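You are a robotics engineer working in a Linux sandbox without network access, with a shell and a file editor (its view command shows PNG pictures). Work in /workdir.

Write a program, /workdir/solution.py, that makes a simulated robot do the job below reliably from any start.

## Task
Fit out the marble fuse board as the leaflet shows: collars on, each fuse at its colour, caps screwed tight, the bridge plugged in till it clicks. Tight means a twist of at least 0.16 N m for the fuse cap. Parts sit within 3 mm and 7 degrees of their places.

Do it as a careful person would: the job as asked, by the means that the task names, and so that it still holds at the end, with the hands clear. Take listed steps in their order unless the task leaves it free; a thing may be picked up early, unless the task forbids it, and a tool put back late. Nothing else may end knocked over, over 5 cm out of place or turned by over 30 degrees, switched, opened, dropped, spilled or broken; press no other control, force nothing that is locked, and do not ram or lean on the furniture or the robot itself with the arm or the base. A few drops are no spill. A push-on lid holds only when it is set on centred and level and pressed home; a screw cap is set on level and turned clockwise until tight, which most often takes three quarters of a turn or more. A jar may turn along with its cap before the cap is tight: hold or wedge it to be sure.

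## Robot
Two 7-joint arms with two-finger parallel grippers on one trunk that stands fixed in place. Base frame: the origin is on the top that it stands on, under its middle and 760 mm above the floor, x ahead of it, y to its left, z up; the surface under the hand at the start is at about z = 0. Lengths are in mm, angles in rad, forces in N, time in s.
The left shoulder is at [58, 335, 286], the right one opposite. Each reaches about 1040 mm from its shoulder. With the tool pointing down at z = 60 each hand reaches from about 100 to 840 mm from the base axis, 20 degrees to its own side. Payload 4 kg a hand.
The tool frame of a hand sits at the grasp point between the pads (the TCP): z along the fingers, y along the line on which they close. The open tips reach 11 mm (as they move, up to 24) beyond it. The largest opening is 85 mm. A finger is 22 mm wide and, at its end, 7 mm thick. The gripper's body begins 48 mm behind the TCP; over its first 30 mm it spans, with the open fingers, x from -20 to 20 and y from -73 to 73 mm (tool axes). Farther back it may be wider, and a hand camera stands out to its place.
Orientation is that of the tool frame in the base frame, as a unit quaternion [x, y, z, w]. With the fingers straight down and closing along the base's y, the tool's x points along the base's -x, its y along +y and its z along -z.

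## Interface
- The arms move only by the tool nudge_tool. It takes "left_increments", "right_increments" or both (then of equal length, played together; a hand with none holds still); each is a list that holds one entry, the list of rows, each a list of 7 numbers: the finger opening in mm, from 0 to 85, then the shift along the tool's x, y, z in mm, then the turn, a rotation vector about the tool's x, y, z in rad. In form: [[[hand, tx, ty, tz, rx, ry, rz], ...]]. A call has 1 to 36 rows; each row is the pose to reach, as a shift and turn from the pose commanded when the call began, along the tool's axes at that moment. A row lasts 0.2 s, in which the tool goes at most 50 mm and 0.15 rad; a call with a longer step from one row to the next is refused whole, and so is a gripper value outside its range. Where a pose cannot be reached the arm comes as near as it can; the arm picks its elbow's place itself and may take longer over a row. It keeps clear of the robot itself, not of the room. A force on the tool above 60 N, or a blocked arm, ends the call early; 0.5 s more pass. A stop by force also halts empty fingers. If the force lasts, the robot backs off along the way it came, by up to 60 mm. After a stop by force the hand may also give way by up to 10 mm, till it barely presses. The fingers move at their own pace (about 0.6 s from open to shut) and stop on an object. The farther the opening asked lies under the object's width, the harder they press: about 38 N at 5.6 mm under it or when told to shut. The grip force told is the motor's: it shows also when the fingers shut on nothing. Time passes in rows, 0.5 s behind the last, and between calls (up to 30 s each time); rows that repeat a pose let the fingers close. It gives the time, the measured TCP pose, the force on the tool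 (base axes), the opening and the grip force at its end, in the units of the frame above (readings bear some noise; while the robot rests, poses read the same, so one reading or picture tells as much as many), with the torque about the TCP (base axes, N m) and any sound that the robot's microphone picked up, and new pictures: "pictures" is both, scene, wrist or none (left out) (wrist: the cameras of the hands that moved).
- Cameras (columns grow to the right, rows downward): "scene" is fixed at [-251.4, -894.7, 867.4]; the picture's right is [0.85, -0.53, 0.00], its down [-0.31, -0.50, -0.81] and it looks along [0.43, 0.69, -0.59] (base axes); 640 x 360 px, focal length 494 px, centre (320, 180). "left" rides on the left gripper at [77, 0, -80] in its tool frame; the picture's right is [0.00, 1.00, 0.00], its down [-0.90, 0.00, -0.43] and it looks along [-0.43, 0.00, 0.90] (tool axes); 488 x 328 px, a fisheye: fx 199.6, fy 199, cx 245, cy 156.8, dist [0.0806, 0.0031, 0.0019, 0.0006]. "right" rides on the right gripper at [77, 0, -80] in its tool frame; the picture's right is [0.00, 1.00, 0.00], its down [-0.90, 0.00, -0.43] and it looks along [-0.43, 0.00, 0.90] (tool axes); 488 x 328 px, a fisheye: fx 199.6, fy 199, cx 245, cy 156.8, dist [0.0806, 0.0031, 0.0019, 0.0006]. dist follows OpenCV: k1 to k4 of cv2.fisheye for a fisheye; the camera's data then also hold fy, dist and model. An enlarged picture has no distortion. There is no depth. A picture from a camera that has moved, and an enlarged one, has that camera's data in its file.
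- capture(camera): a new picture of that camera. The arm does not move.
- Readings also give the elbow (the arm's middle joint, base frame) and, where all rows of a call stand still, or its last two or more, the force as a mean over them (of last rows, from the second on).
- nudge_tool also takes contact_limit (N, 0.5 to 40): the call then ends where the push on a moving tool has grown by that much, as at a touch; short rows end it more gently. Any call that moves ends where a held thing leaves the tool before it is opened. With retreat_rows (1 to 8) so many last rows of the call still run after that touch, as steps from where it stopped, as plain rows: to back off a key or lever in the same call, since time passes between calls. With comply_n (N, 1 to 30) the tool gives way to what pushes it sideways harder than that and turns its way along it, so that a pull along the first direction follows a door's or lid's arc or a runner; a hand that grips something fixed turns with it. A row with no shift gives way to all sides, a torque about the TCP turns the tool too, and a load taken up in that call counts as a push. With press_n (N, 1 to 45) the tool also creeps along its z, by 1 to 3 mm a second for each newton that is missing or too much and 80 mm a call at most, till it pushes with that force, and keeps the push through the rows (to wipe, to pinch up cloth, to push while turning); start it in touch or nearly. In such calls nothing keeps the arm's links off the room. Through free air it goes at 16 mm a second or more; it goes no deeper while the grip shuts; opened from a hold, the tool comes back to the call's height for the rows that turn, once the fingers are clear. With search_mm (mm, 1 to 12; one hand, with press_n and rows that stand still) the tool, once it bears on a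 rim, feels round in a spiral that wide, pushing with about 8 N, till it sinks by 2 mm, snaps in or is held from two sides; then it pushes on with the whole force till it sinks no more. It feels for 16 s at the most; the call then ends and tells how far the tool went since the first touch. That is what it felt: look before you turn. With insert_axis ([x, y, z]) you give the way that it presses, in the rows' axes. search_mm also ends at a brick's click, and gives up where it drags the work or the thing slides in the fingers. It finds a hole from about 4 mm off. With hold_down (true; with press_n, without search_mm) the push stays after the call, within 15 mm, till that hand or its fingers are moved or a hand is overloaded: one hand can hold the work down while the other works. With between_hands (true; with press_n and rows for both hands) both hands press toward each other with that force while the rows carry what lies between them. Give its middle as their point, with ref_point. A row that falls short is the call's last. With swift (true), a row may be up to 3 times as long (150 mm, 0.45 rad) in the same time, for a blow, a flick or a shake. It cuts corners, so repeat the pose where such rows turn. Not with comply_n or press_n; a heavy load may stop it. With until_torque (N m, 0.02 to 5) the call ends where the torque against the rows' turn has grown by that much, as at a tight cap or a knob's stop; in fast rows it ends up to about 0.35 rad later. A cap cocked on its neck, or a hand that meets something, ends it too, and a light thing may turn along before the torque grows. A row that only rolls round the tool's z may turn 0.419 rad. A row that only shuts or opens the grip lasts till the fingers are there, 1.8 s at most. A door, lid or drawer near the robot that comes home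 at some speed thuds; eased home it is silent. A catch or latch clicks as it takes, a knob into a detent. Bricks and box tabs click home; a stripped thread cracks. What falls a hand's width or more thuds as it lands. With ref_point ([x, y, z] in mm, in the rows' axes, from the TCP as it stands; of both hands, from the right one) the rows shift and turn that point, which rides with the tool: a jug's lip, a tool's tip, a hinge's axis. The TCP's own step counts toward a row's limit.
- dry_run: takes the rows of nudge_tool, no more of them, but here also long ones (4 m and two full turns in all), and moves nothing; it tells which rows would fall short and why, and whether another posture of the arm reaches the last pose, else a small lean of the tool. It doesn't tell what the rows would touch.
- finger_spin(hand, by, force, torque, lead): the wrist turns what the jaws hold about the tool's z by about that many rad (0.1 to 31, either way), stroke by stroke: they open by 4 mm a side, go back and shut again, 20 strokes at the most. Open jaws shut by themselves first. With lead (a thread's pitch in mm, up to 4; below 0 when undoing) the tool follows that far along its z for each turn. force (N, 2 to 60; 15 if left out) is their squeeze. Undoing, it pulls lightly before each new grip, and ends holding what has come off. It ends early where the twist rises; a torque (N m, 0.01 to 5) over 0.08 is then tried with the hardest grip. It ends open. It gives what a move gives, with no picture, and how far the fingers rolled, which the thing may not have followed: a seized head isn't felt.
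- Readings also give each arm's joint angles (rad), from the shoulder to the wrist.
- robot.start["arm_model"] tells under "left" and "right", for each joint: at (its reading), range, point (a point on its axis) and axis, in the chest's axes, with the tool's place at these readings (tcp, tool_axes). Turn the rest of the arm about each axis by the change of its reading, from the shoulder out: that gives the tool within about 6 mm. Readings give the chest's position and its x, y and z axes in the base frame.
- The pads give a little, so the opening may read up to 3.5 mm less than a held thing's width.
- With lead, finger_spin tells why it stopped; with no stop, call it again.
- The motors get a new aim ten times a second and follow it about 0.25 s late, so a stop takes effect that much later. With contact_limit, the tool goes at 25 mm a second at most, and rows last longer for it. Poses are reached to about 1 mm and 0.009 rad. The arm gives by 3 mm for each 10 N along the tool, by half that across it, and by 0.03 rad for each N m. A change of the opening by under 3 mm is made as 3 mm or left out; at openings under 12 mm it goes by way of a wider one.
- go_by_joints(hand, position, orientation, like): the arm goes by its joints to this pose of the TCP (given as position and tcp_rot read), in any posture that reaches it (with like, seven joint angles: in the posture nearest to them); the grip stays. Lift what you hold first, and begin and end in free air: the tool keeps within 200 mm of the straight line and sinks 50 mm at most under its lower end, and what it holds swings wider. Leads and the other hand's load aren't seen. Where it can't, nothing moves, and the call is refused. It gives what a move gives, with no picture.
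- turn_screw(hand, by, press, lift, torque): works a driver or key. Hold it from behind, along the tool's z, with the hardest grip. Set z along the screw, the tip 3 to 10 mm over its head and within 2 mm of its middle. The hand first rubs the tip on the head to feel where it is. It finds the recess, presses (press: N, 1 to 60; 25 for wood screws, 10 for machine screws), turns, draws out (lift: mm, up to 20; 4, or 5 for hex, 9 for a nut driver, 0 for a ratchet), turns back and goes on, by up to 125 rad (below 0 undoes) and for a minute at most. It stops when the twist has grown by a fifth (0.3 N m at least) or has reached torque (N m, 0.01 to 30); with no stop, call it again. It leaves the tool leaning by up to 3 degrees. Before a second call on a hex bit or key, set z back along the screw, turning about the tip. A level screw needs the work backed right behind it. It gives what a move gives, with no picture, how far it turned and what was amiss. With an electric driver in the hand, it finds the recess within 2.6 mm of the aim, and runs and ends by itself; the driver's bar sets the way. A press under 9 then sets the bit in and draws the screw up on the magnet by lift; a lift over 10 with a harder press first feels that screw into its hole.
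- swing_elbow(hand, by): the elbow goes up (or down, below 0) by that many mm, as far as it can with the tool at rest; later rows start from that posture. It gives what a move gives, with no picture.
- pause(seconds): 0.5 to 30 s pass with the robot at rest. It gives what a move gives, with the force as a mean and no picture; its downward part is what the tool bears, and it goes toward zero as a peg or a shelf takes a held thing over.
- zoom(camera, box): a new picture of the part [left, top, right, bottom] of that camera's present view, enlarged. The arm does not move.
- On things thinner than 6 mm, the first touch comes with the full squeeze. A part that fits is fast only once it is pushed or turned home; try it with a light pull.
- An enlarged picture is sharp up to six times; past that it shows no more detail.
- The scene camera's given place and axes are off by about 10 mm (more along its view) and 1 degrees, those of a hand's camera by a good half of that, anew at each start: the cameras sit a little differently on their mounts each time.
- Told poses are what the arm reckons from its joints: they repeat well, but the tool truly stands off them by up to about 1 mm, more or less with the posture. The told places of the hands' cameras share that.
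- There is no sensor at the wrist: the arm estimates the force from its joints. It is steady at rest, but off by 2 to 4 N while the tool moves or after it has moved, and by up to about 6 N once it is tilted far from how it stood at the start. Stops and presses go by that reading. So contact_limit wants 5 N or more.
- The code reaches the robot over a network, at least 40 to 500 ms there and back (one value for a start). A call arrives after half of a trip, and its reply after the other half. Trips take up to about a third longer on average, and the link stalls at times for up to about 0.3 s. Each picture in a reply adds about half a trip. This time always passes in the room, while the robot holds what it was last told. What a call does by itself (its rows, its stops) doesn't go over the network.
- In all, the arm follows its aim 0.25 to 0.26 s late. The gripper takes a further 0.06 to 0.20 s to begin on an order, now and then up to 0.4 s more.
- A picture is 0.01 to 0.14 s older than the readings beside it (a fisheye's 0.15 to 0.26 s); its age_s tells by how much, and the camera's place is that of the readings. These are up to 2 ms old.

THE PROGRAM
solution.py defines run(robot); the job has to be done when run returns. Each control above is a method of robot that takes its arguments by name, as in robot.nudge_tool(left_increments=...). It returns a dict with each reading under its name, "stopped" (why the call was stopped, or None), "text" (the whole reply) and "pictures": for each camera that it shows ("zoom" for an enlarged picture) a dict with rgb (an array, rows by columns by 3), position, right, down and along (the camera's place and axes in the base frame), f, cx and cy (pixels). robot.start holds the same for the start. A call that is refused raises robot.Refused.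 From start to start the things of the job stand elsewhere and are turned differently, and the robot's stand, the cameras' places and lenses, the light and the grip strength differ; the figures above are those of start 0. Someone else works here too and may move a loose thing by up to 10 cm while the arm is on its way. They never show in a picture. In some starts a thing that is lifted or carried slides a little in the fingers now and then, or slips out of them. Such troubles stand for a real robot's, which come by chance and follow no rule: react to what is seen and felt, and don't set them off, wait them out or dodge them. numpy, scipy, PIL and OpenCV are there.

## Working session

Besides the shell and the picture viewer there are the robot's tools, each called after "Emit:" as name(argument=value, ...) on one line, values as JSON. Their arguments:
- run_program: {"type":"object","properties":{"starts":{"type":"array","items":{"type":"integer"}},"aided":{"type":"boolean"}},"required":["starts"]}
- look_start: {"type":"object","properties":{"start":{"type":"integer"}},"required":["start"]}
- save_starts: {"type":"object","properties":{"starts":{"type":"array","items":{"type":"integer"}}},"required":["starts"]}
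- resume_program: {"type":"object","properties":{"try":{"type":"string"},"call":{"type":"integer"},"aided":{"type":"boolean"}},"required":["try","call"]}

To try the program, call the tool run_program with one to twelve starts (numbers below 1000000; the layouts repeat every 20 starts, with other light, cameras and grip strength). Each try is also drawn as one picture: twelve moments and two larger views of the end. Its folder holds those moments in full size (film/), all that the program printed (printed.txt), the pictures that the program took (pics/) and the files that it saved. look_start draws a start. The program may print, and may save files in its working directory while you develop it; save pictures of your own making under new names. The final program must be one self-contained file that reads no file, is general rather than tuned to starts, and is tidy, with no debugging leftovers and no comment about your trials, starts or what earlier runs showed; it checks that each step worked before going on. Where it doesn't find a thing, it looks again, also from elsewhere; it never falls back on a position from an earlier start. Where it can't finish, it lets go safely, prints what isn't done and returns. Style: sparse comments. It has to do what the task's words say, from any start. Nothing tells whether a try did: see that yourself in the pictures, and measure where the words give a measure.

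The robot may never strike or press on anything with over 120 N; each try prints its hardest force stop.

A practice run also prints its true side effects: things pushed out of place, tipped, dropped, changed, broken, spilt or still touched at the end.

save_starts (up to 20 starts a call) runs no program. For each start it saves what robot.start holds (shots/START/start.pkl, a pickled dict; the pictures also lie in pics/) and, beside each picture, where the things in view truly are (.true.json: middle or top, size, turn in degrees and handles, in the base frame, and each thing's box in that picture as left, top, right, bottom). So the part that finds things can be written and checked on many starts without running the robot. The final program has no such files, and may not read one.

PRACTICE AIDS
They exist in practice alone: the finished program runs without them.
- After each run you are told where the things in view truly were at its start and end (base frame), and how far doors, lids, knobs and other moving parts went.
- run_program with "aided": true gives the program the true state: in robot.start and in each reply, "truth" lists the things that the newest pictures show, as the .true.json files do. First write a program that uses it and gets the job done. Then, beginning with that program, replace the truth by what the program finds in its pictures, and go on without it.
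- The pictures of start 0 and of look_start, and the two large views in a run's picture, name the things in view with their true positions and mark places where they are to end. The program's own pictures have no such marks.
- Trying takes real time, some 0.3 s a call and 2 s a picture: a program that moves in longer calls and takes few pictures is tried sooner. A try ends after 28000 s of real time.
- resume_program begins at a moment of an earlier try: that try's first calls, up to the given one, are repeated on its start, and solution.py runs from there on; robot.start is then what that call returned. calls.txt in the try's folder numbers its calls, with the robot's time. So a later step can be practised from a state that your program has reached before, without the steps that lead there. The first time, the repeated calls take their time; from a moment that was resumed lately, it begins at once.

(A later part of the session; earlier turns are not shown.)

```bash
cd /workdir; sed -n 1,330p src/g_job.py
```

```text
# ---------------------------------------------------------------- the job

@dataclasses.dataclass(eq=False)
class Slot:
    """A part's place on the board; its foot's height clear above it, set down and home; how far it may stand proud."""
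    name: str
    kind: str
    place: tuple
    clear: float
    rest: float
    home: float
    proud: float = 3.5

    def seat(self, height):
        return shift(*self.place, height)


SLOTS = [*[Slot(f'collar on the {colour} socket', 'collar', at, 66, 36, 36, 9) for colour, at in SOCKETS.items()],
         *[Slot(f'{colour} fuse', f'{colour} fuse', at, 63, 28, 28) for colour, at in SOCKETS.items()],
         *[Slot(f'cap on the {colour} socket', 'cap', at, 85, 59, 48) for colour, at in SOCKETS.items()],
         Slot('bridge', 'bridge', PLUG, 47, 24, 24, 7)]
PITCH = 3.66
TWIST = 0.32
ATTEMPTS = 8
OUTLOOKS = {hand: np.array([305.0, 280 * SIDE[hand], 0]) for hand in HANDS}
EVERY_YAW = np.arange(24) * np.pi / 12


def canonical(kind, pose):
    """The same part at the same place: a collar with its upper face up, a round part with its y axis level."""
    if kind == 'collar' and pose[2, 2] < 0:
        pose = pose @ shift(z=18) @ turn(X * np.pi)
    if kind != 'bridge' and abs(pose[2, 2]) < 0.998:
        pose = pose @ turn(Z * np.arctan2(pose[2, 1], pose[2, 0]))
    return pose


class Job:
    def __init__(self, robot):
        self.rig = Rig(robot)
        feet = [(0, 0), *[arm.shoulder[:2] for arm in self.rig.arms.values()]]
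        self.scene = Scene([(ARM_BASE, shift(*at)) for at in feet])
        self.planner = Planner(self.rig, self.scene)
        self.mishaps = Trouble, robot.Refused, ValueError
        self.done, self.entered, self.false = [], [], []
        self.changed = self.snaps = self.hanging = None

    def run(self):
        try:
            if self.persist('finding the board', self.begin):
                all(self.persist(slot.name, functools.partial(self.fill, slot)) for slot in SLOTS)
        finally:
            self.end()

    def persist(self, name, step):
        for attempt in range(ATTEMPTS):
            try:
                if attempt:
                    self.withdraw()
                step()
                return True
            except self.mishaps as trouble:
                print(f'{name}: {trouble}')
                if self.rig.load:
                    self.rig.load.failures += 1
        return False

    def fill(self, slot):
        if slot in self.entered and slot not in self.scene.fitted and not self.rig.load:
            self.inspect(slot)
        if slot not in self.scene.fitted:
            if self.rig.load and self.rig.load.failures > 2:
                self.put_down()
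            if not self.rig.load:
                self.fetch(slot)
            if not from_top(self.rig.load.hold):
                self.pass_over(slot)
            self.insert(slot)
        if slot.kind == 'cap':
            self.screw(slot)
        if slot.kind == 'bridge' and self.rig.snaps == self.snaps:
            self.press_home(slot)
        self.done.append(slot)

    def end(self):
        parking = [functools.partial(self.park, hand) for hand in HANDS]
        for step in (self.withdraw, self.put_down, self.withdraw, *parking):
            try:
                step()
            except self.mishaps as trouble:
                print(f'clearing the hands: {trouble}')
        left = [slot.name for slot in SLOTS if slot not in self.done]
        print('Not done: ' + ', '.join(left) if left else 'The fuse board is fitted out.')

    def seat(self, slot):
        return self.scene.board @ slot.seat(slot.rest)

    # ------------------------------------------------------------ getting about

    @property
    def level(self):
        """The height at which a hand and its load pass over everything that belongs to the job."""
        tops = [apply(pose, solid.edges[:, :3])[:, 2].max() for solid, pose in self.scene.things()]
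        return max([60.0, *tops]) + 26 + 25 * min(self.rig.knocks, 3)

    def travel(self, stance):
        """Takes a hand to its stance or, where that lies under the level, straight above it."""
        rig, hand, arm = self.rig, stance.hand, self.rig.arms[stance.hand]
        path, joints = self.planner.route(stance, self.level)
        rows = paced(path, 44.0)
        own = arm.follow(rig.joints(hand), np.r_[rows, paced([path[-1], stance.pose], 44.0)])
        swivel = arm.swivel(own)
        if (arm.room(own).min() > min(0.15, arm.room(rig.joints(hand)) - 0.03) and np.abs(swivel).max() < 1.1
                and abs(swivel[-1] - arm.swivel(stance.q)[0]) < 0.6):
            try:
                rig.play(hand, rows)
                return
            except FellShort:
                path, joints = self.planner.route(stance, self.level)
        stages = [0, *arm.stages(joints)]
        for first, last in zip(stages, stages[1:]):
            try:
                rig.by_joints(hand, path[last], joints[last])
            except FellShort:
                rig.line(hand, *path[first + 1:last + 1], step=40.0)
        rig.line(hand, path[-1])

    def park(self, hand):
        home = self.planner.homes[hand]
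        if not self.rig.is_at(hand, home.pose, 20):
            self.travel(home)

    def go(self, stance):
        """Takes a hand to its stance, or above it, with the other hand out of the way."""
        if not np.isfinite(stance.cost):
            raise Trouble('no posture of the arm leaves enough room')
        self.park(OTHER[stance.hand])
        self.travel(stance)

    def withdraw(self):
        """Lets go of what is not a load, and lifts both hands."""
        rig = self.rig
        for hand in HANDS:
            if not rig.holds(hand) and rig.opening[hand] < rig.width(hand) - 1 and rig.width(hand) > 7:
                rig.fingers(hand, rig.width(hand) + 10)
        if norm(rig.pose('left')[:3, 3] - rig.pose('right')[:3, 3]) < 120:
            hand = OTHER[rig.load.hand] if rig.load else 'left'
            rig.line(hand, rig.pose(hand) @ shift(z=-80))
        for hand in HANDS:
            rig.rise(hand, self.level)

    # ------------------------------------------------------------ looking

    def begin(self):
        stances = [self.planner.overlook(hand, OUTLOOKS[hand], 405, np.arange(-0.6, 0.7, 0.15)) for hand in HANDS]
        for stance in stances:
            self.travel(stance)
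        self.find_board([self.look(hand, (320, 0, 0), 210) for hand in HANDS])
        for stance in stances:
            self.calibrate(stance.hand)
            self.travel(stance)
            self.take_stock(stance.hand, OUTLOOKS[stance.hand], 250)

    def find_board(self, views=()):
        """Finds the board in the views, or else from one place after another above the table."""
        scene, hand = self.scene, self.rig.load.hand if self.rig.load else None
        board = find_board(views, scene.robot)
        for spot in ((300, 0), (300, 150), (300, -150), (380, 0), (220, 0)):
            if board is not None:
                break
            looker = hand or HANDS[spot[1] < 0]
            self.go(self.planner.overlook(looker, spot, 380, EVERY_YAW))
            board = find_board([self.look(looker, (*spot, 0), 220)], scene.robot)
        if board is None:
            raise Trouble('the board is not to be seen')
        scene.board = levelled(board)
        scene.note_free()

    def calibrate(self, hand):
        """Fits the camera's place on the tool to views of the board from two heights and two sides."""
        rig, scene, camera = self.rig, self.scene, self.rig.cameras[hand]
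        middle = scene.board[:3, 3]
        poses, views = np.array([shift(*middle[:2], 215) @ downward(yaw) for yaw in EVERY_YAW]), []
        for _ in range(2):
            self.go(self.planner.best(hand, poses))
            views.append(rig.look(hand, middle, 150))
            poses = poses[apart(rig.pose(hand), poses)[1] > 2.2]
        rig.line(hand, shift(z=-85) @ rig.pose(hand), step=35.0)
        views.append(rig.look(hand, middle, 140))
        camera.mount, boards = camera.told, []
        for view in views:
            boards.append(find_board([view], scene.robot, boards[-1] if boards else scene.board))
            if boards[-1] is None:
                raise Trouble('the board is not to be seen')
        shown = [(view, *view.surface(BOARD, board, scene.robot, 40)) for view, board in zip(views, boards)]
        marble = [view.colours(pixels[stuff == WHITE]) for view, pixels, stuff, _ in shown]
        camera.white = np.median(np.concatenate(marble), 0)
        board = reconcile(views, boards)
        for reach in (8, 4):
            board, _ = fit(BOARD, board, views, scene.robot, (6, 6, 0.3, 0.002, 0.002, 0.05),
                           reach=reach, mount_doubt=MOUNT_DOUBT)
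        if min(fit(BOARD, board, [view], scene.robot, np.full(6, 1e-4), reach=1.5)[1] for view in views) < 0.5:
            camera.mount = camera.told
            raise Trouble('the views of the board do not agree')
        scene.board = levelled(board)

    def look(self, hand, point, half):
        view, load = self.rig.look(hand, point, half), self.rig.load
        if load:
            view.hands.append((CLOSE_UP[load.kind], self.rig.pose(load.hand) @ load.hold))
        return view

    def follow_board(self, view, others=()):
        """The board's pose as the view shows it, or None if it is no longer about where it was."""
        scene = self.scene
        others = [*scene.things(board=False), *others]
        for reach in (4, 15):
            doubt = reach, reach, 0.8, 0.004, 0.004, reach / 130
            pose, support = fit(BOARD, scene.board, [view], others, doubt, reach=reach)
            if support > 0.42 and view.likeness(BOARD, pose, others, 40) > 0.5:
                scene.board = levelled(pose)
                return pose
        return None

    def board_in(self, view, others=()):
        pose = self.follow_board(view, others)
        if pose is None:
            self.withdraw()
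            self.find_board()
            raise Trouble('the board was not where it had been')
        return pose

    def wanted(self, kind):
        load = self.rig.load
        taken = sum(slot.kind == kind for slot in self.scene.fitted) + bool(load and load.kind == kind)
        return sum(slot.kind == kind for slot in SLOTS) - taken

    def take_stock(self, hand, spot, half, kinds=MODELS):
        """Brings the plates and the loose parts up to date, as far as a look at the spot shows them."""
        scene, view = self.scene, self.look(hand, spot, half)
        for support, (solid, pose) in find_plates(view, [(BOARD, scene.board), *scene.robot]):
            if support > 0.3:
                scene.plates = [p for p in scene.plates if norm((p[1] - pose)[:3, 3]) > 140] + [(solid, pose)]
        search = Search(view, scene)
        hints = search.parts([kind for kind in kinds if self.wanted(kind)])
        covered = [part for part in scene.loose if part.kind in kinds and search.covers(part)]
        hints += [part for part in covered if all(norm(part.middle - hint.middle) > 15 for hint in hints)]
        scene.loose = [part for part in scene.loose if part not in covered]
        seen = [self.examine(hand, hint, hints) for hint in hints
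                if all(norm(hint.middle - place) > 15 for place in self.false)]
        parts, scene.loose = scene.loose + [part for part in seen if part], []
        for part in sorted(parts, key=lambda part: -part.score):
            distinct = all(norm(part.middle - p.middle) > 22 for p in scene.loose)
            if distinct and len(self.candidates(part.kind)) < self.wanted(part.kind):
                scene.loose.append(part)
        scene.note_free(view)

    def survey(self, spot, kind, closely):
        """Looks down on the spot from high up and, if the kind does not show, at the places around it one by one."""
        hand = HANDS[int(spot[1] < 0)]
        spot = np.clip([*spot[:2], 0], (200, -430, 0), (380, 430, 0))
        yaws = EVERY_YAW[6:19] if closely > 1 else np.arange(-0.9, 1, 0.15)
        self.go(self.planner.overlook(hand, spot, 405, yaws))
        board = self.scene.board[:3, 3]
        if abs(spot[1] - board[1]) < 330 and self.follow_board(self.look(hand, board, 170)) is None:
            self.find_board()
            self.go(self.planner.overlook(hand, spot, 405, yaws))
        self.take_stock(hand, spot, 250)
        for x, y in itertools.product((0, -150, 150), repeat=2) if closely else ():
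            if self.candidates(kind):
                return
            self.take_stock(hand, spot + (x, y, 0), 120, [kind])

    def candidates(self, kind):
        return sorted((part for part in self.scene.loose if part.kind == kind), key=lambda part: -part.score)

    def examine(self, hand, part, others):
        """Looks closely at a loose part from where the hand is; the part as it now shows, or None."""
        view = self.look(hand, part.middle, 70)
        search = Search(view, self.scene, [(p.solid, p.pose) for p in others if norm(p.middle - part.middle) > 60])
        seen = [search.settle(p.kind, p.pose) for p in [part, *search.parts([part.kind], part.middle, 30)[:2]]]
        seen.append(search.refit(part))
        seen = [p for p in seen if p.score > 0.4 and norm(p.middle - part.middle) < 26]
        return max(seen, key=lambda p: p.score, default=None)

    # ------------------------------------------------------------ taking a part

    def choose(self, slot):
        """A loose part for the slot, with the stance and the grip to take it in."""
        rounds = [(spot, closely) for closely in range(3) for spot in (*OUTLOOKS.values(), self.scene.board[:3, 3])]
        if self.changed is not None:
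            spot, self.changed = self.changed, None
            self.survey(spot, slot.kind, 1)
        for spot, closely in [(None, 0), *rounds]:
            if spot is not None:
                self.survey(spot, slot.kind, closely)
            plans = []
            for part in self.candidates(slot.kind):
                part.pose = canonical(part.kind, part.pose)
                plan = self.planner.taking(part, self.seat(slot))
                plans += [(part, *plan)] if plan else []
                if plan and plan[0].cost < 2.5:
                    break
            if plans:
                return min(plans, key=lambda plan: plan[1].cost)
        self.false.clear()
        raise Trouble('no such part is to be found within reach')

    def fetch(self, slot):
        rig = self.rig
        part, stance, grip = self.choose(slot)
        for _ in range(4):
            rig.opening[stance.hand] = grip.opening
            self.go(stance)
            hand, before = stance.hand, part
            self.changed = before.middle
            self.scene.loose.remove(before)
            part = self.examine(hand, before, self.scene.loose)
            if part is None:
                if before.score < 0.5:
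                    self.false.append(before.middle)
                raise Trouble('the part is not where it was')
            self.scene.loose.append(part)
            part.pose = canonical(part.kind, part.pose)
            plan = self.planner.taking(part, self.seat(slot))
            if plan is None:
                raise Trouble('there is no room to take the part')
            stance, grip = plan
```

```bash
cd /workdir; sed -n 330,620p src/g_job.py
```

```text
            stance, grip = plan
            far, angle = apart(shift(z=rig.pose(hand)[2, 3] - stance.pose[2, 3]) @ stance.pose, rig.pose(hand))
            if stance.hand == hand and far < 45 and angle < 0.9:
                break
        try:
            self.take(part, stance, grip)
        except Trouble:
            self.planner.shunned.append((stance.hand, stance.pose))
            raise
        self.changed = None

    def take(self, part, stance, grip):
        rig, hand = self.rig, stance.hand
        rig.opening[hand] = grip.opening
        above = shift(z=rig.pose(hand)[2, 3] - stance.pose[2, 3]) @ stance.pose
        if not rig.is_at(hand, above, 12):
            self.go(stance)
        if abs(rig.width(hand) - grip.opening) > 3.5:
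            rig.fingers(hand, grip.opening)
        if not rig.reaches(stance, stance.pose):
            raise Trouble('the arm cannot get down to the part')
        near = [p for p in self.scene.loose if norm(p.middle - part.middle) < 60]
        top = max(apply(p.pose, p.solid.edges[:, :3])[:, 2].max() for p in near)
        rise = top + 8 - rig.lowest(hand, stance.pose)
        first = max(rise, rig.pose(hand)[2, 3] - stance.pose[2, 3] - 10)
        rig.line(hand, shift(z=first) @ stance.pose, shift(z=rise) @ stance.pose)
        rig.feel(hand, stance.pose)
        if not rig.is_at(hand, stance.pose, 3.5):
            raise Trouble('the fingers touched something on the way down')
        width = rig.fingers(hand, 0)
        if abs(width - grip.width) > 4.5:
            rig.fingers(hand, grip.opening)
            raise Trouble('the fingers did not close on the part')
        hold = inv(rig.pose(hand)) @ stance.pose @ inv(grip.pose)
        rig.load = Load(hand, part.kind, hold, width, stance.pose @ inv(grip.pose))
        self.scene.loose.remove(part)
        if rig.feel(hand, shift(z=12) @ rig.pose(hand), force=16.0):
            rig.load = None
            raise Trouble('the part does not come free')

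    def see_load(self, views):
        """Fits the held part's pose in the fingers, where it may have slid or turned."""
        load, tool = self.rig.load, self.rig.pose(self.rig.load.hand)
        solid, given = CLOSE_UP[load.kind], tool @ load.settled
        bare = [copy.copy(view) for view in views]
        for view in bare:
            view.hands = view.hands[:len(HANDS)]

        def attempt(slide, twist, doubt):
            start = shift(z=-slide) @ nudged(tool @ shift(z=15), np.r_[0, 0, 0, Y * twist]) @ given
            pose, support = fit(solid, start, bare, [], (doubt, 1, doubt, 0.012, doubt / 50, 0.01),
                                axes=tool, reach=2 + doubt)
            moved = apply(pose, solid.middle) - apply(given, solid.middle)
            trust = np.exp(-0.013 * norm(moved[:2]) - 0.005 * abs(moved[2]) - 0.2 * apart(given, pose)[1])
            return trust * np.sqrt(support * np.mean([view.likeness(solid, pose, []) for view in bare])), pose

        tries = [attempt(slide, 0, 1.4) for slide in (0, -5, 3, 6, 9, 12.5)]
        tries += [attempt(slide, 0, 4) for slide in (0, 7)]
        tries += [attempt(0, twist, 2.2) for twist in (-0.35, -0.15, 0.15, 0.35)]
        if max(score for score, _ in tries) < 0.52:
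            tries += [attempt(slide, twist, 5) for slide in (0, 7, 14) for twist in (-0.5, -0.25, 0, 0.25, 0.5)]
        score, pose = max(tries, key=lambda t: t[0])
        if score < 0.4:
            load.failures += 1
            raise Trouble('the part does not lie in the fingers as it should')
        load.hold = inv(tool) @ pose
        if norm(apply(pose, solid.middle) - apply(given, solid.middle)) > 4 or apart(given, pose)[1] > 0.2:
            load.settled = load.hold

    def pass_over(self, slot):
        """Passes a part that was not taken from its top to the other hand, which takes it so."""
        rig, load = self.rig, self.rig.load
        giver, taker = load.hand, OTHER[load.hand]
        plan = self.planner.meeting(giver, load.kind, load.hold, load.width, self.seat(slot), rig.joints(giver))
        if plan is None:
            load.failures += 2
            raise Trouble('the other hand cannot take the part over')
        giving, taking, grip = plan
        try:
            self.go(giving)
            rig.opening[taker] = grip.opening
            back = taking.pose @ shift(z=-85)
            self.travel(Stance(taker, back, rig.arms[taker].adapt(taking.q, back), taking.cost))
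            middle = apply(rig.pose(giver) @ load.hold, MODELS[load.kind].middle)
            self.see_load([self.look(hand, middle, 50) for hand in HANDS])
            goal = rig.pose(giver) @ load.hold @ grip.pose
            if not rig.reaches(taking, goal):
                raise Trouble('the hands cannot meet')
            rig.line(taker, goal @ shift(z=-70), goal @ shift(z=-32))
            rig.feel(taker, goal)
            if not rig.is_at(taker, goal, 4):
                raise Trouble('the taking hand touched something')
            width = rig.fingers(taker, 0)
            if abs(width - grip.width) > 4.5:
                rig.fingers(taker, grip.opening)
                raise Trouble('the taking hand did not close on the part')
        except Trouble:
            self.planner.shunned += [(giver, giving.pose), (taker, taking.pose)]
            raise
        upright = shift(*load.origin[:2, 3], self.scene.ground(load.origin[None, :3, 3])[0])
        rig.load = Load(taker, load.kind, inv(rig.pose(taker)) @ goal @ inv(grip.pose), width, upright)
        rig.fingers(giver, load.width + 12)
        rig.line(giver, rig.pose(giver) @ shift(z=-75))
        self.park(giver)

    def put_down(self):
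        """Sets a held part on a bare place near where it was taken, the same way up."""
        rig, load = self.rig, self.rig.load
        if not load:
            return
        solid = MODELS[load.kind]
        foot = np.r_[apply(load.origin, solid.middle)[:2], apply(load.origin, solid.edges[:, :3])[:, 2].min()]
        poses = np.array([turn(Z * yaw) for yaw in EVERY_YAW]) @ shift(*-foot) @ load.origin @ inv(load.hold)
        spots = [*itertools.islice(self.scene.bare_spots(foot, solid.radius + 14), 0, 30, 3), foot]
        stances = [self.planner.best(load.hand, shift(*spot + 4 * Z) @ poses,
                                     0.01 * norm(spot - foot) + 4 * (spot is foot),
                                     openings=(load.width, load.width + 10)) for spot in spots]
        stance = min(stances, key=lambda stance: stance.cost)
        if np.isfinite(stance.cost):
            self.go(stance)
        pose = rig.pose(load.hand)
        rig.feel(load.hand, shift(z=-rig.lowest(load.hand, pose) - 2) @ pose)
        self.release()
        self.changed = pose[:3, 3]
        self.withdraw()

    def release(self):
        load, self.rig.load = self.rig.load, None
        self.rig.fingers(load.hand, self.rig.width(load.hand) + 10)

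    # ------------------------------------------------------------ fitting a part

    def aim(self, slot):
        """Looks at the load and the board together; the tool's pose in which the part rests in its slot."""
        rig, load = self.rig, self.rig.load
        part, seat = rig.pose(load.hand) @ load.hold, self.seat(slot)
        view = self.look(load.hand, (apply(part, MODELS[load.kind].middle) + seat[:3, 3]) / 2, 85)
        self.see_load([view])
        view.hands[-1] = CLOSE_UP[load.kind], rig.pose(load.hand) @ load.hold
        place = self.board_in(view) @ slot.seat(slot.rest)
        part = rig.pose(load.hand) @ load.hold
        if load.kind == 'bridge':
            seats = shift(*place[:3, 3]) @ turn(rotvec(self.scene.board)) @ spins(load.kind)
            return seats[apart(part, seats)[1].argmin()] @ inv(load.hold)
        tilt = np.cross(part[:3, 2], Z)
        upright = turn(unit(tilt) * np.arcsin(norm(tilt)))
        return shift(*place[:3, 3]) @ upright @ shift(*-part[:3, 3]) @ rig.pose(load.hand)

    def insert(self, slot):
        rig, load, hand = self.rig, self.rig.load, self.rig.load.hand
        self.changed = self.scene.board[:3, 3]
        for _ in range(3):
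            stance = self.planner.setting(hand, load.kind, load.hold, load.width, self.seat(slot))
            self.go(stance)
            goal = self.aim(slot)
            if apart(goal, stance.pose)[1] < 0.12:
                break
        if not rig.reaches(stance, goal):
            self.planner.shunned.append((hand, stance.pose))
            raise Trouble('the arm cannot get down to the board')
        above = shift(z=slot.clear - slot.rest)
        for _ in range(3):
            rig.line(hand, shift(z=max(rig.pose(hand)[2, 3] - goal[2, 3] - 8, above[2, 3])) @ goal, above @ goal)
            goal = self.aim(slot)
            if rig.is_at(hand, above @ goal, 3.5):
                break
        self.snaps = rig.snaps
        if not rig.feel(hand, above @ goal, shift(z=-9) @ goal):
            raise Trouble('the part meets no seat')
        if rig.pose(hand)[2, 3] - goal[2, 3] > slot.proud:
            rig.press(hand, 20 if load.kind == 'bridge' else 10, search_mm=5)
        if rig.pose(hand)[2, 3] - goal[2, 3] > slot.proud + 1.5 and rig.snaps == self.snaps:
            self.planner.shunned.append((hand, stance.pose))
            raise Trouble('the part does not go into its place')
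        if load.kind == 'bridge' and rig.snaps == self.snaps:
            rig.press(hand, 32)
        self.entered.append(slot)
        self.release()
        rig.rise(hand, slot.rest + MODELS[slot.kind].high[2] + 12)
        if slot.kind == 'bridge' and rig.snaps > self.snaps:
            self.scene.fitted[slot] = slot.kind, slot.seat(slot.home)
        elif self.height_in(hand, slot, slot.rest) is None:
            raise Trouble('the part does not show in its place')
        self.changed = None

    def press_home(self, slot):
        """Pushes on the top of the bridge with shut fingers until it clicks."""
        rig = self.rig
        tips = slot.seat(slot.home + MODELS[slot.kind].high[2] + 8) @ spins('cap')
        poses = np.concatenate([self.scene.board @ tips @ downward(0, lean) @ shift(z=-tip_reach(0))
                                for lean in (0, 0.2, -0.2)])
        stance = min((self.planner.best(hand, poses, 40 * (1 + poses[:, 2, 2]), openings=(0,)) for hand in HANDS),
                     key=lambda stance: stance.cost)
        hand, board = stance.hand, self.scene.board
        rig.opening[hand] = 40.0
        self.go(stance)
        if self.height_in(hand, slot, slot.home) is None:
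            raise Trouble('the bridge is not in its socket')
        goal = self.scene.board @ inv(board) @ stance.pose
        rig.fingers(hand, 0)
        rig.line(hand, shift(z=15) @ goal)
        rig.feel(hand, shift(z=-12) @ goal)
        rig.press(hand, 45)
        if rig.snaps == self.snaps:
            rig.rows(hand, [[0, *-z * rig.pose(hand)[2, :3], 0, 0, 0] for z in (1, 2, 3, 3)])
        rig.rise(hand, self.level + 15)
        if rig.snaps == self.snaps:
            self.planner.shunned.append((hand, stance.pose))
            raise Trouble('the bridge does not click')

    def fit_in(self, hand, slot, heights):
        """Looks at the slot; the best fit of its part as it stands there straight, and the best as it hangs above."""
        scene, solid = self.scene, CLOSE_UP[slot.kind]
        scene.fitted.pop(slot, None)
        view = self.look(hand, apply(scene.board, np.r_[slot.place, slot.rest + 10]), 80)
        board = self.board_in(view, [(solid, scene.board @ slot.seat(heights[0]))])
        others = scene.things()

        def attempt(start, doubt, reach):
            pose, support = fit(solid, board @ start, [view], others, doubt, reach=reach)
            return Part(slot.kind, inv(board) @ pose, np.sqrt(support * view.likeness(solid, pose, others)))

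        straight = [attempt(slot.seat(height), (1.2, 1.2, 2, 0.015, 0.015, 0.02), 3.5) for height in heights]
        askew = [attempt(slot.seat(slot.rest + up) @ turn(0.25 * axis), (2.5, 2.5, 3, 0.12, 0.12, 0.02), 5)
                 for up in (8, 15) for axis in (0 * X, X, -X, Y, -Y)]
        askew = [part for part in askew if part.pose[2, 3] > slot.rest + 6] + [Part(slot.kind, slot.seat(0), 0.0)]
        return [max(parts, key=lambda part: part.score) for parts in (straight, askew)]

    def height_in(self, hand, slot, *heights):
        """The part's height if it stands straight in the slot, about as high as expected; it then counts as fitted."""
        part, self.hanging = self.fit_in(hand, slot, heights)
        foot = part.pose[:3, 3]
        shows = part.score >= max(0.54, self.hanging.score - 0.03)
        if not shows or foot[2] > slot.rest + 5.5 or norm(foot[:2] - slot.place) > 3.5:
            return None
        height = float(np.clip(foot[2], slot.home, slot.rest))
        self.scene.fitted[slot] = slot.kind, slot.seat(height)
        return height

    def inspect(self, slot):
        """Looks again, from another side, at a slot over which a part was let go."""
        spot = apply(self.scene.board, np.r_[slot.place, 0])
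        hand = HANDS[int(spot[1] < 0)]
        yaws = np.roll(EVERY_YAW, 8 * self.entered.count(slot))[:10]
        self.go(self.planner.best(hand, [shift(*spot[:2], 150) @ downward(yaw) for yaw in yaws]))
        self.entered.append(slot)
        heights = np.unique([slot.home, (slot.home + slot.rest) / 2, slot.rest])
        if self.height_in(hand, slot, *heights) is None and self.hanging.score > 0.6:
            self.scene.loose.append(Part(slot.kind, self.scene.board @ self.hanging.pose, self.hanging.score))
            self.changed = None

    def screw(self, slot):
        """Runs the cap down its thread until the twist shows that it is tight."""
        rig, scene = self.rig, self.scene
        width = GRIPS['cap'][0][0]

        def grasp(height):
            return scene.board @ slot.seat(height + 15 + tip_reach(width)) @ downward(0)

        def cap_height():
            height = self.height_in(hand, slot, *np.linspace(slot.home, slot.rest, 3))
            if height is None:
                raise Trouble('the cap is not on its socket')
            return height

        busy = min(HANDS, key=lambda hand: norm((rig.pose(hand) - scene.board)[:3, 3]))
        stance = self.planner.turning(grasp(slot.rest), busy)
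        hand = stance.hand
        rig.opening[hand] = width + 11
        self.go(stance)
        height = cap_height()
        goal = shift(*grasp(height)[:3, 3] - stance.pose[:3, 3]) @ stance.pose
        rig.line(hand, shift(z=28) @ goal)
        rig.feel(hand, goal)
        if not rig.is_at(hand, goal, 3.5):
            raise Trouble('the fingers touched something on the way down to the cap')
        for by in (2 * np.pi * (height - slot.home) / PITCH + 7, 8):
            if rig.call('finger_spin', hand=hand, by=float(by), force=25, torque=TWIST, lead=PITCH):
                break
        tight = 'twist' in (rig.state['stopped'] or '')
        rig.opening[hand] = rig.width(hand)
        rig.rise(hand, slot.rest + MODELS['cap'].high[2] + 6)
        if cap_height() > slot.home + 2.5 or not tight:
            raise Trouble('the cap is not down and tight yet')


def run(robot):
    Job(robot).run()
```

```bash
cd /workdir; cat dev/mont.py | head -30; python3 - <<'E'
import glob, json, cv2, numpy as np
fs=sorted(glob.glob('runs/014_start313/pics/*_zoom.png'))[:32]
tiles=[]
for f in fs:
    im=cv2.imread(f); im=cv2.resize(im,(240,240),interpolation=cv2.INTER_AREA)
    j=json.load(open(f[:-4]+'.json'))
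    cv2.putText(im,f.split('/')[-1][:3]+' '+str([int(v) for v in j['position']]),(2,14),0,0.45,(0,255,255),1)
    tiles.append(im)
rows=[np.hstack(tiles[i:i+8]) for i in range(0,32,8)]
cv2.imwrite('/tmp/m313.png',np.vstack(rows))
E
```

```text
import cv2,sys,numpy as np
# usage: mont.py out cols scale rot180 files...
out=sys.argv[1]; cols=int(sys.argv[2]); sc=float(sys.argv[3]); rot=int(sys.argv[4])
ims=[cv2.imread(f) for f in sys.argv[5:]]
ims=[cv2.resize(i,None,fx=sc,fy=sc,interpolation=cv2.INTER_CUBIC if sc>1 else cv2.INTER_AREA) for i in ims]
if rot: ims=[i[::-1,::-1] for i in ims]
H=max(i.shape[0] for i in ims); W=max(i.shape[1] for i in ims)
rows=(len(ims)+cols-1)//cols
M=np.zeros((rows*H,cols*W,3),np.uint8)
for k,i in enumerate(ims):
    i=i.copy(); cv2.putText(i,'/'.join(sys.argv[5+k].split('/')[-3::2])[-28:-4],(3,12),0,0.4,(0,255,255),1)
    M[k//cols*H:k//cols*H+i.shape[0],k%cols*W:k%cols*W+i.shape[1]]=i
cv2.imwrite(out,M)
```

View /tmp/m313.png

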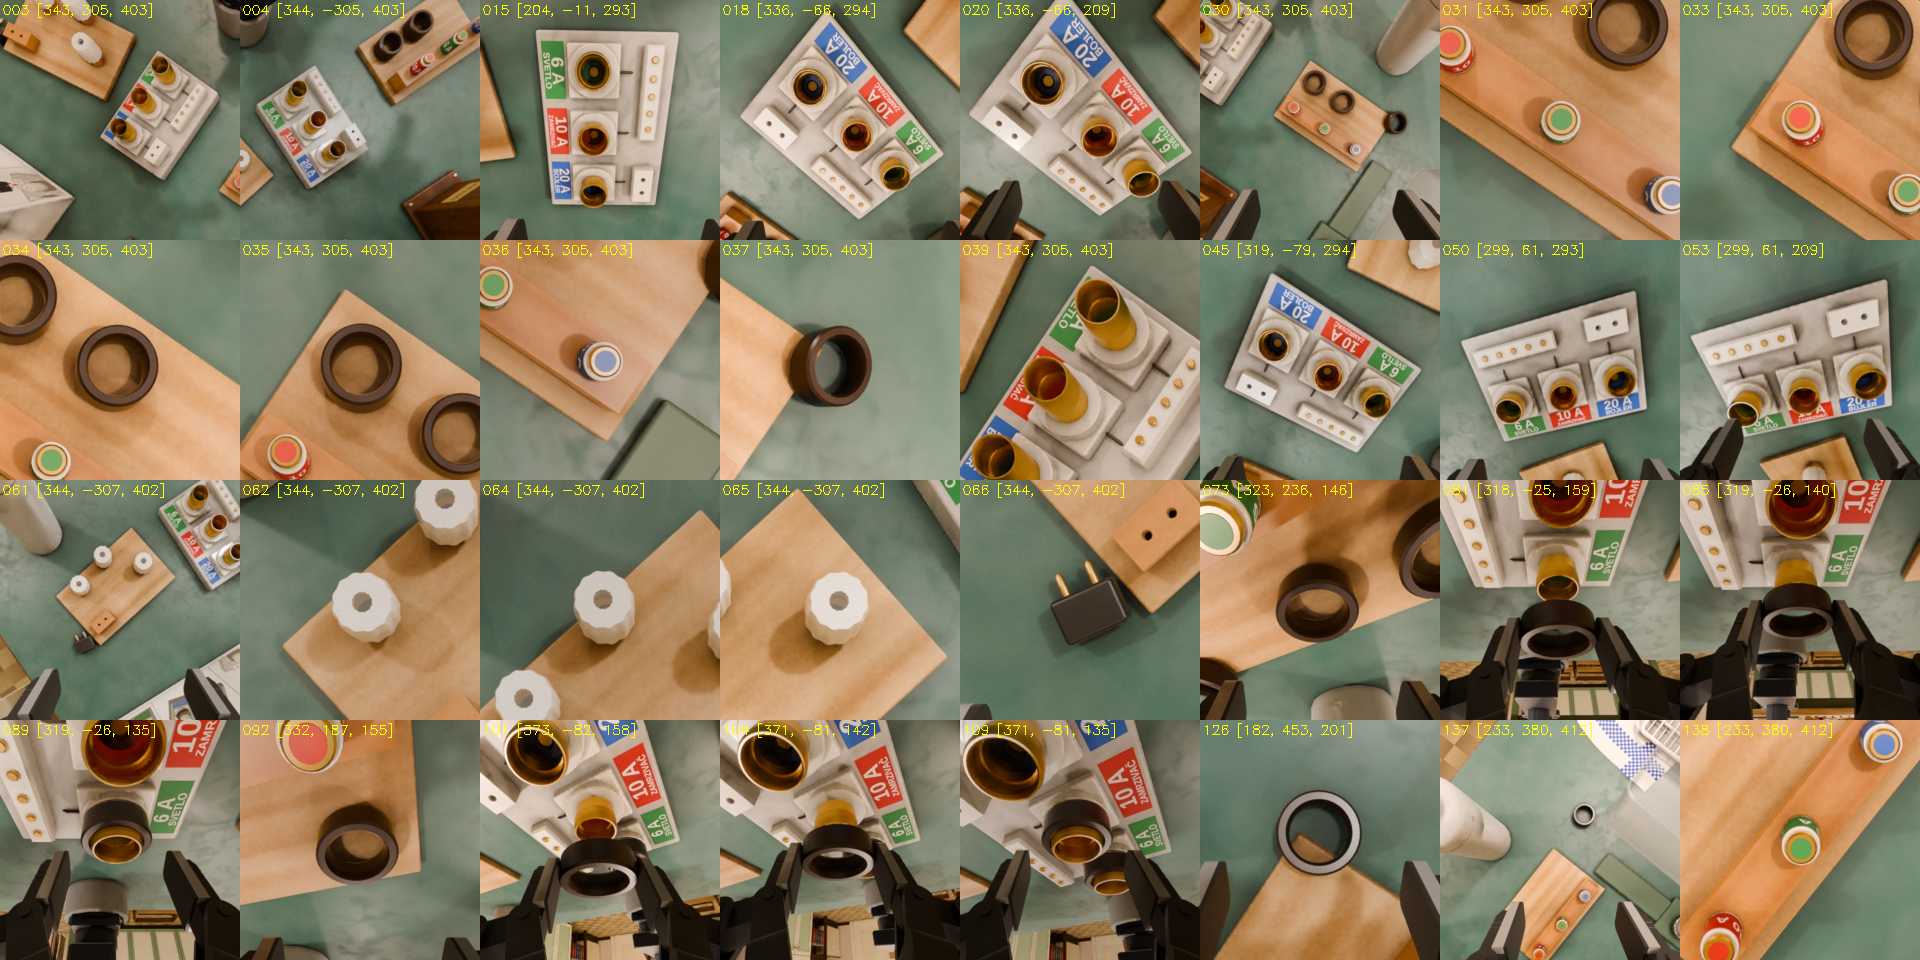

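```bash
cd /workdir; P=runs/014_start313/pics; python3 dev/mont.py /tmp/m.png 3 0.8 0 $P/137_zoom.png $P/143_zoom.png $P/148_zoom.png $P/155_zoom.png runs/014_start313/film/06_209s.png runs/014_start313/film/07_264s.png; for n in 137 143 148; do cat $P/${n}_zoom.json; echo; done; python3 - <<'E'
import cv2, numpy as np
ims=[cv2.imread(f'/workdir/runs/014_start313/film/{n}.png') for n in ('00_0s','05_156s','06_209s','07_264s','08_329s','11_854s')]
print(ims[0].shape)
t=[cv2.resize(i[60:220,130:330],None,fx=3,fy=3,interpolation=cv2.INTER_CUBIC) for i in ims]
cv2.imwrite('/tmp/m2.png',np.vstack([np.hstack(t[:3]),np.hstack(t[3:])]))
E
```

```text
{"position": [233.7, 380.6, 412.2], "right": [0.7844, 0.6202, -0.0004], "down": [0.6201, -0.7843, 0.0202], "along": [0.0122, -0.016, -0.9998], "f": 352.3, "cx": 245.2, "cy": 312.7, "age_s": 0.159}
{"position": [233.7, 380.7, 412.3], "right": [0.784, 0.6207, -0.0007], "down": [0.6205, -0.7839, 0.0207], "along": [0.0124, -0.0167, -0.9998], "f": 1321.1, "cx": 254.0, "cy": 452.8, "age_s": 0.181}
{"position": [191.4, 530.3, 211.2], "right": [0.9729, 0.231, 0.0003], "down": [0.231, -0.9729, 0.0037], "along": [0.0013, -0.0035, -1.0], "f": 692.0, "cx": 247.7, "cy": 153.1, "age_s": 0.184}
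(400, 640, 3)
```

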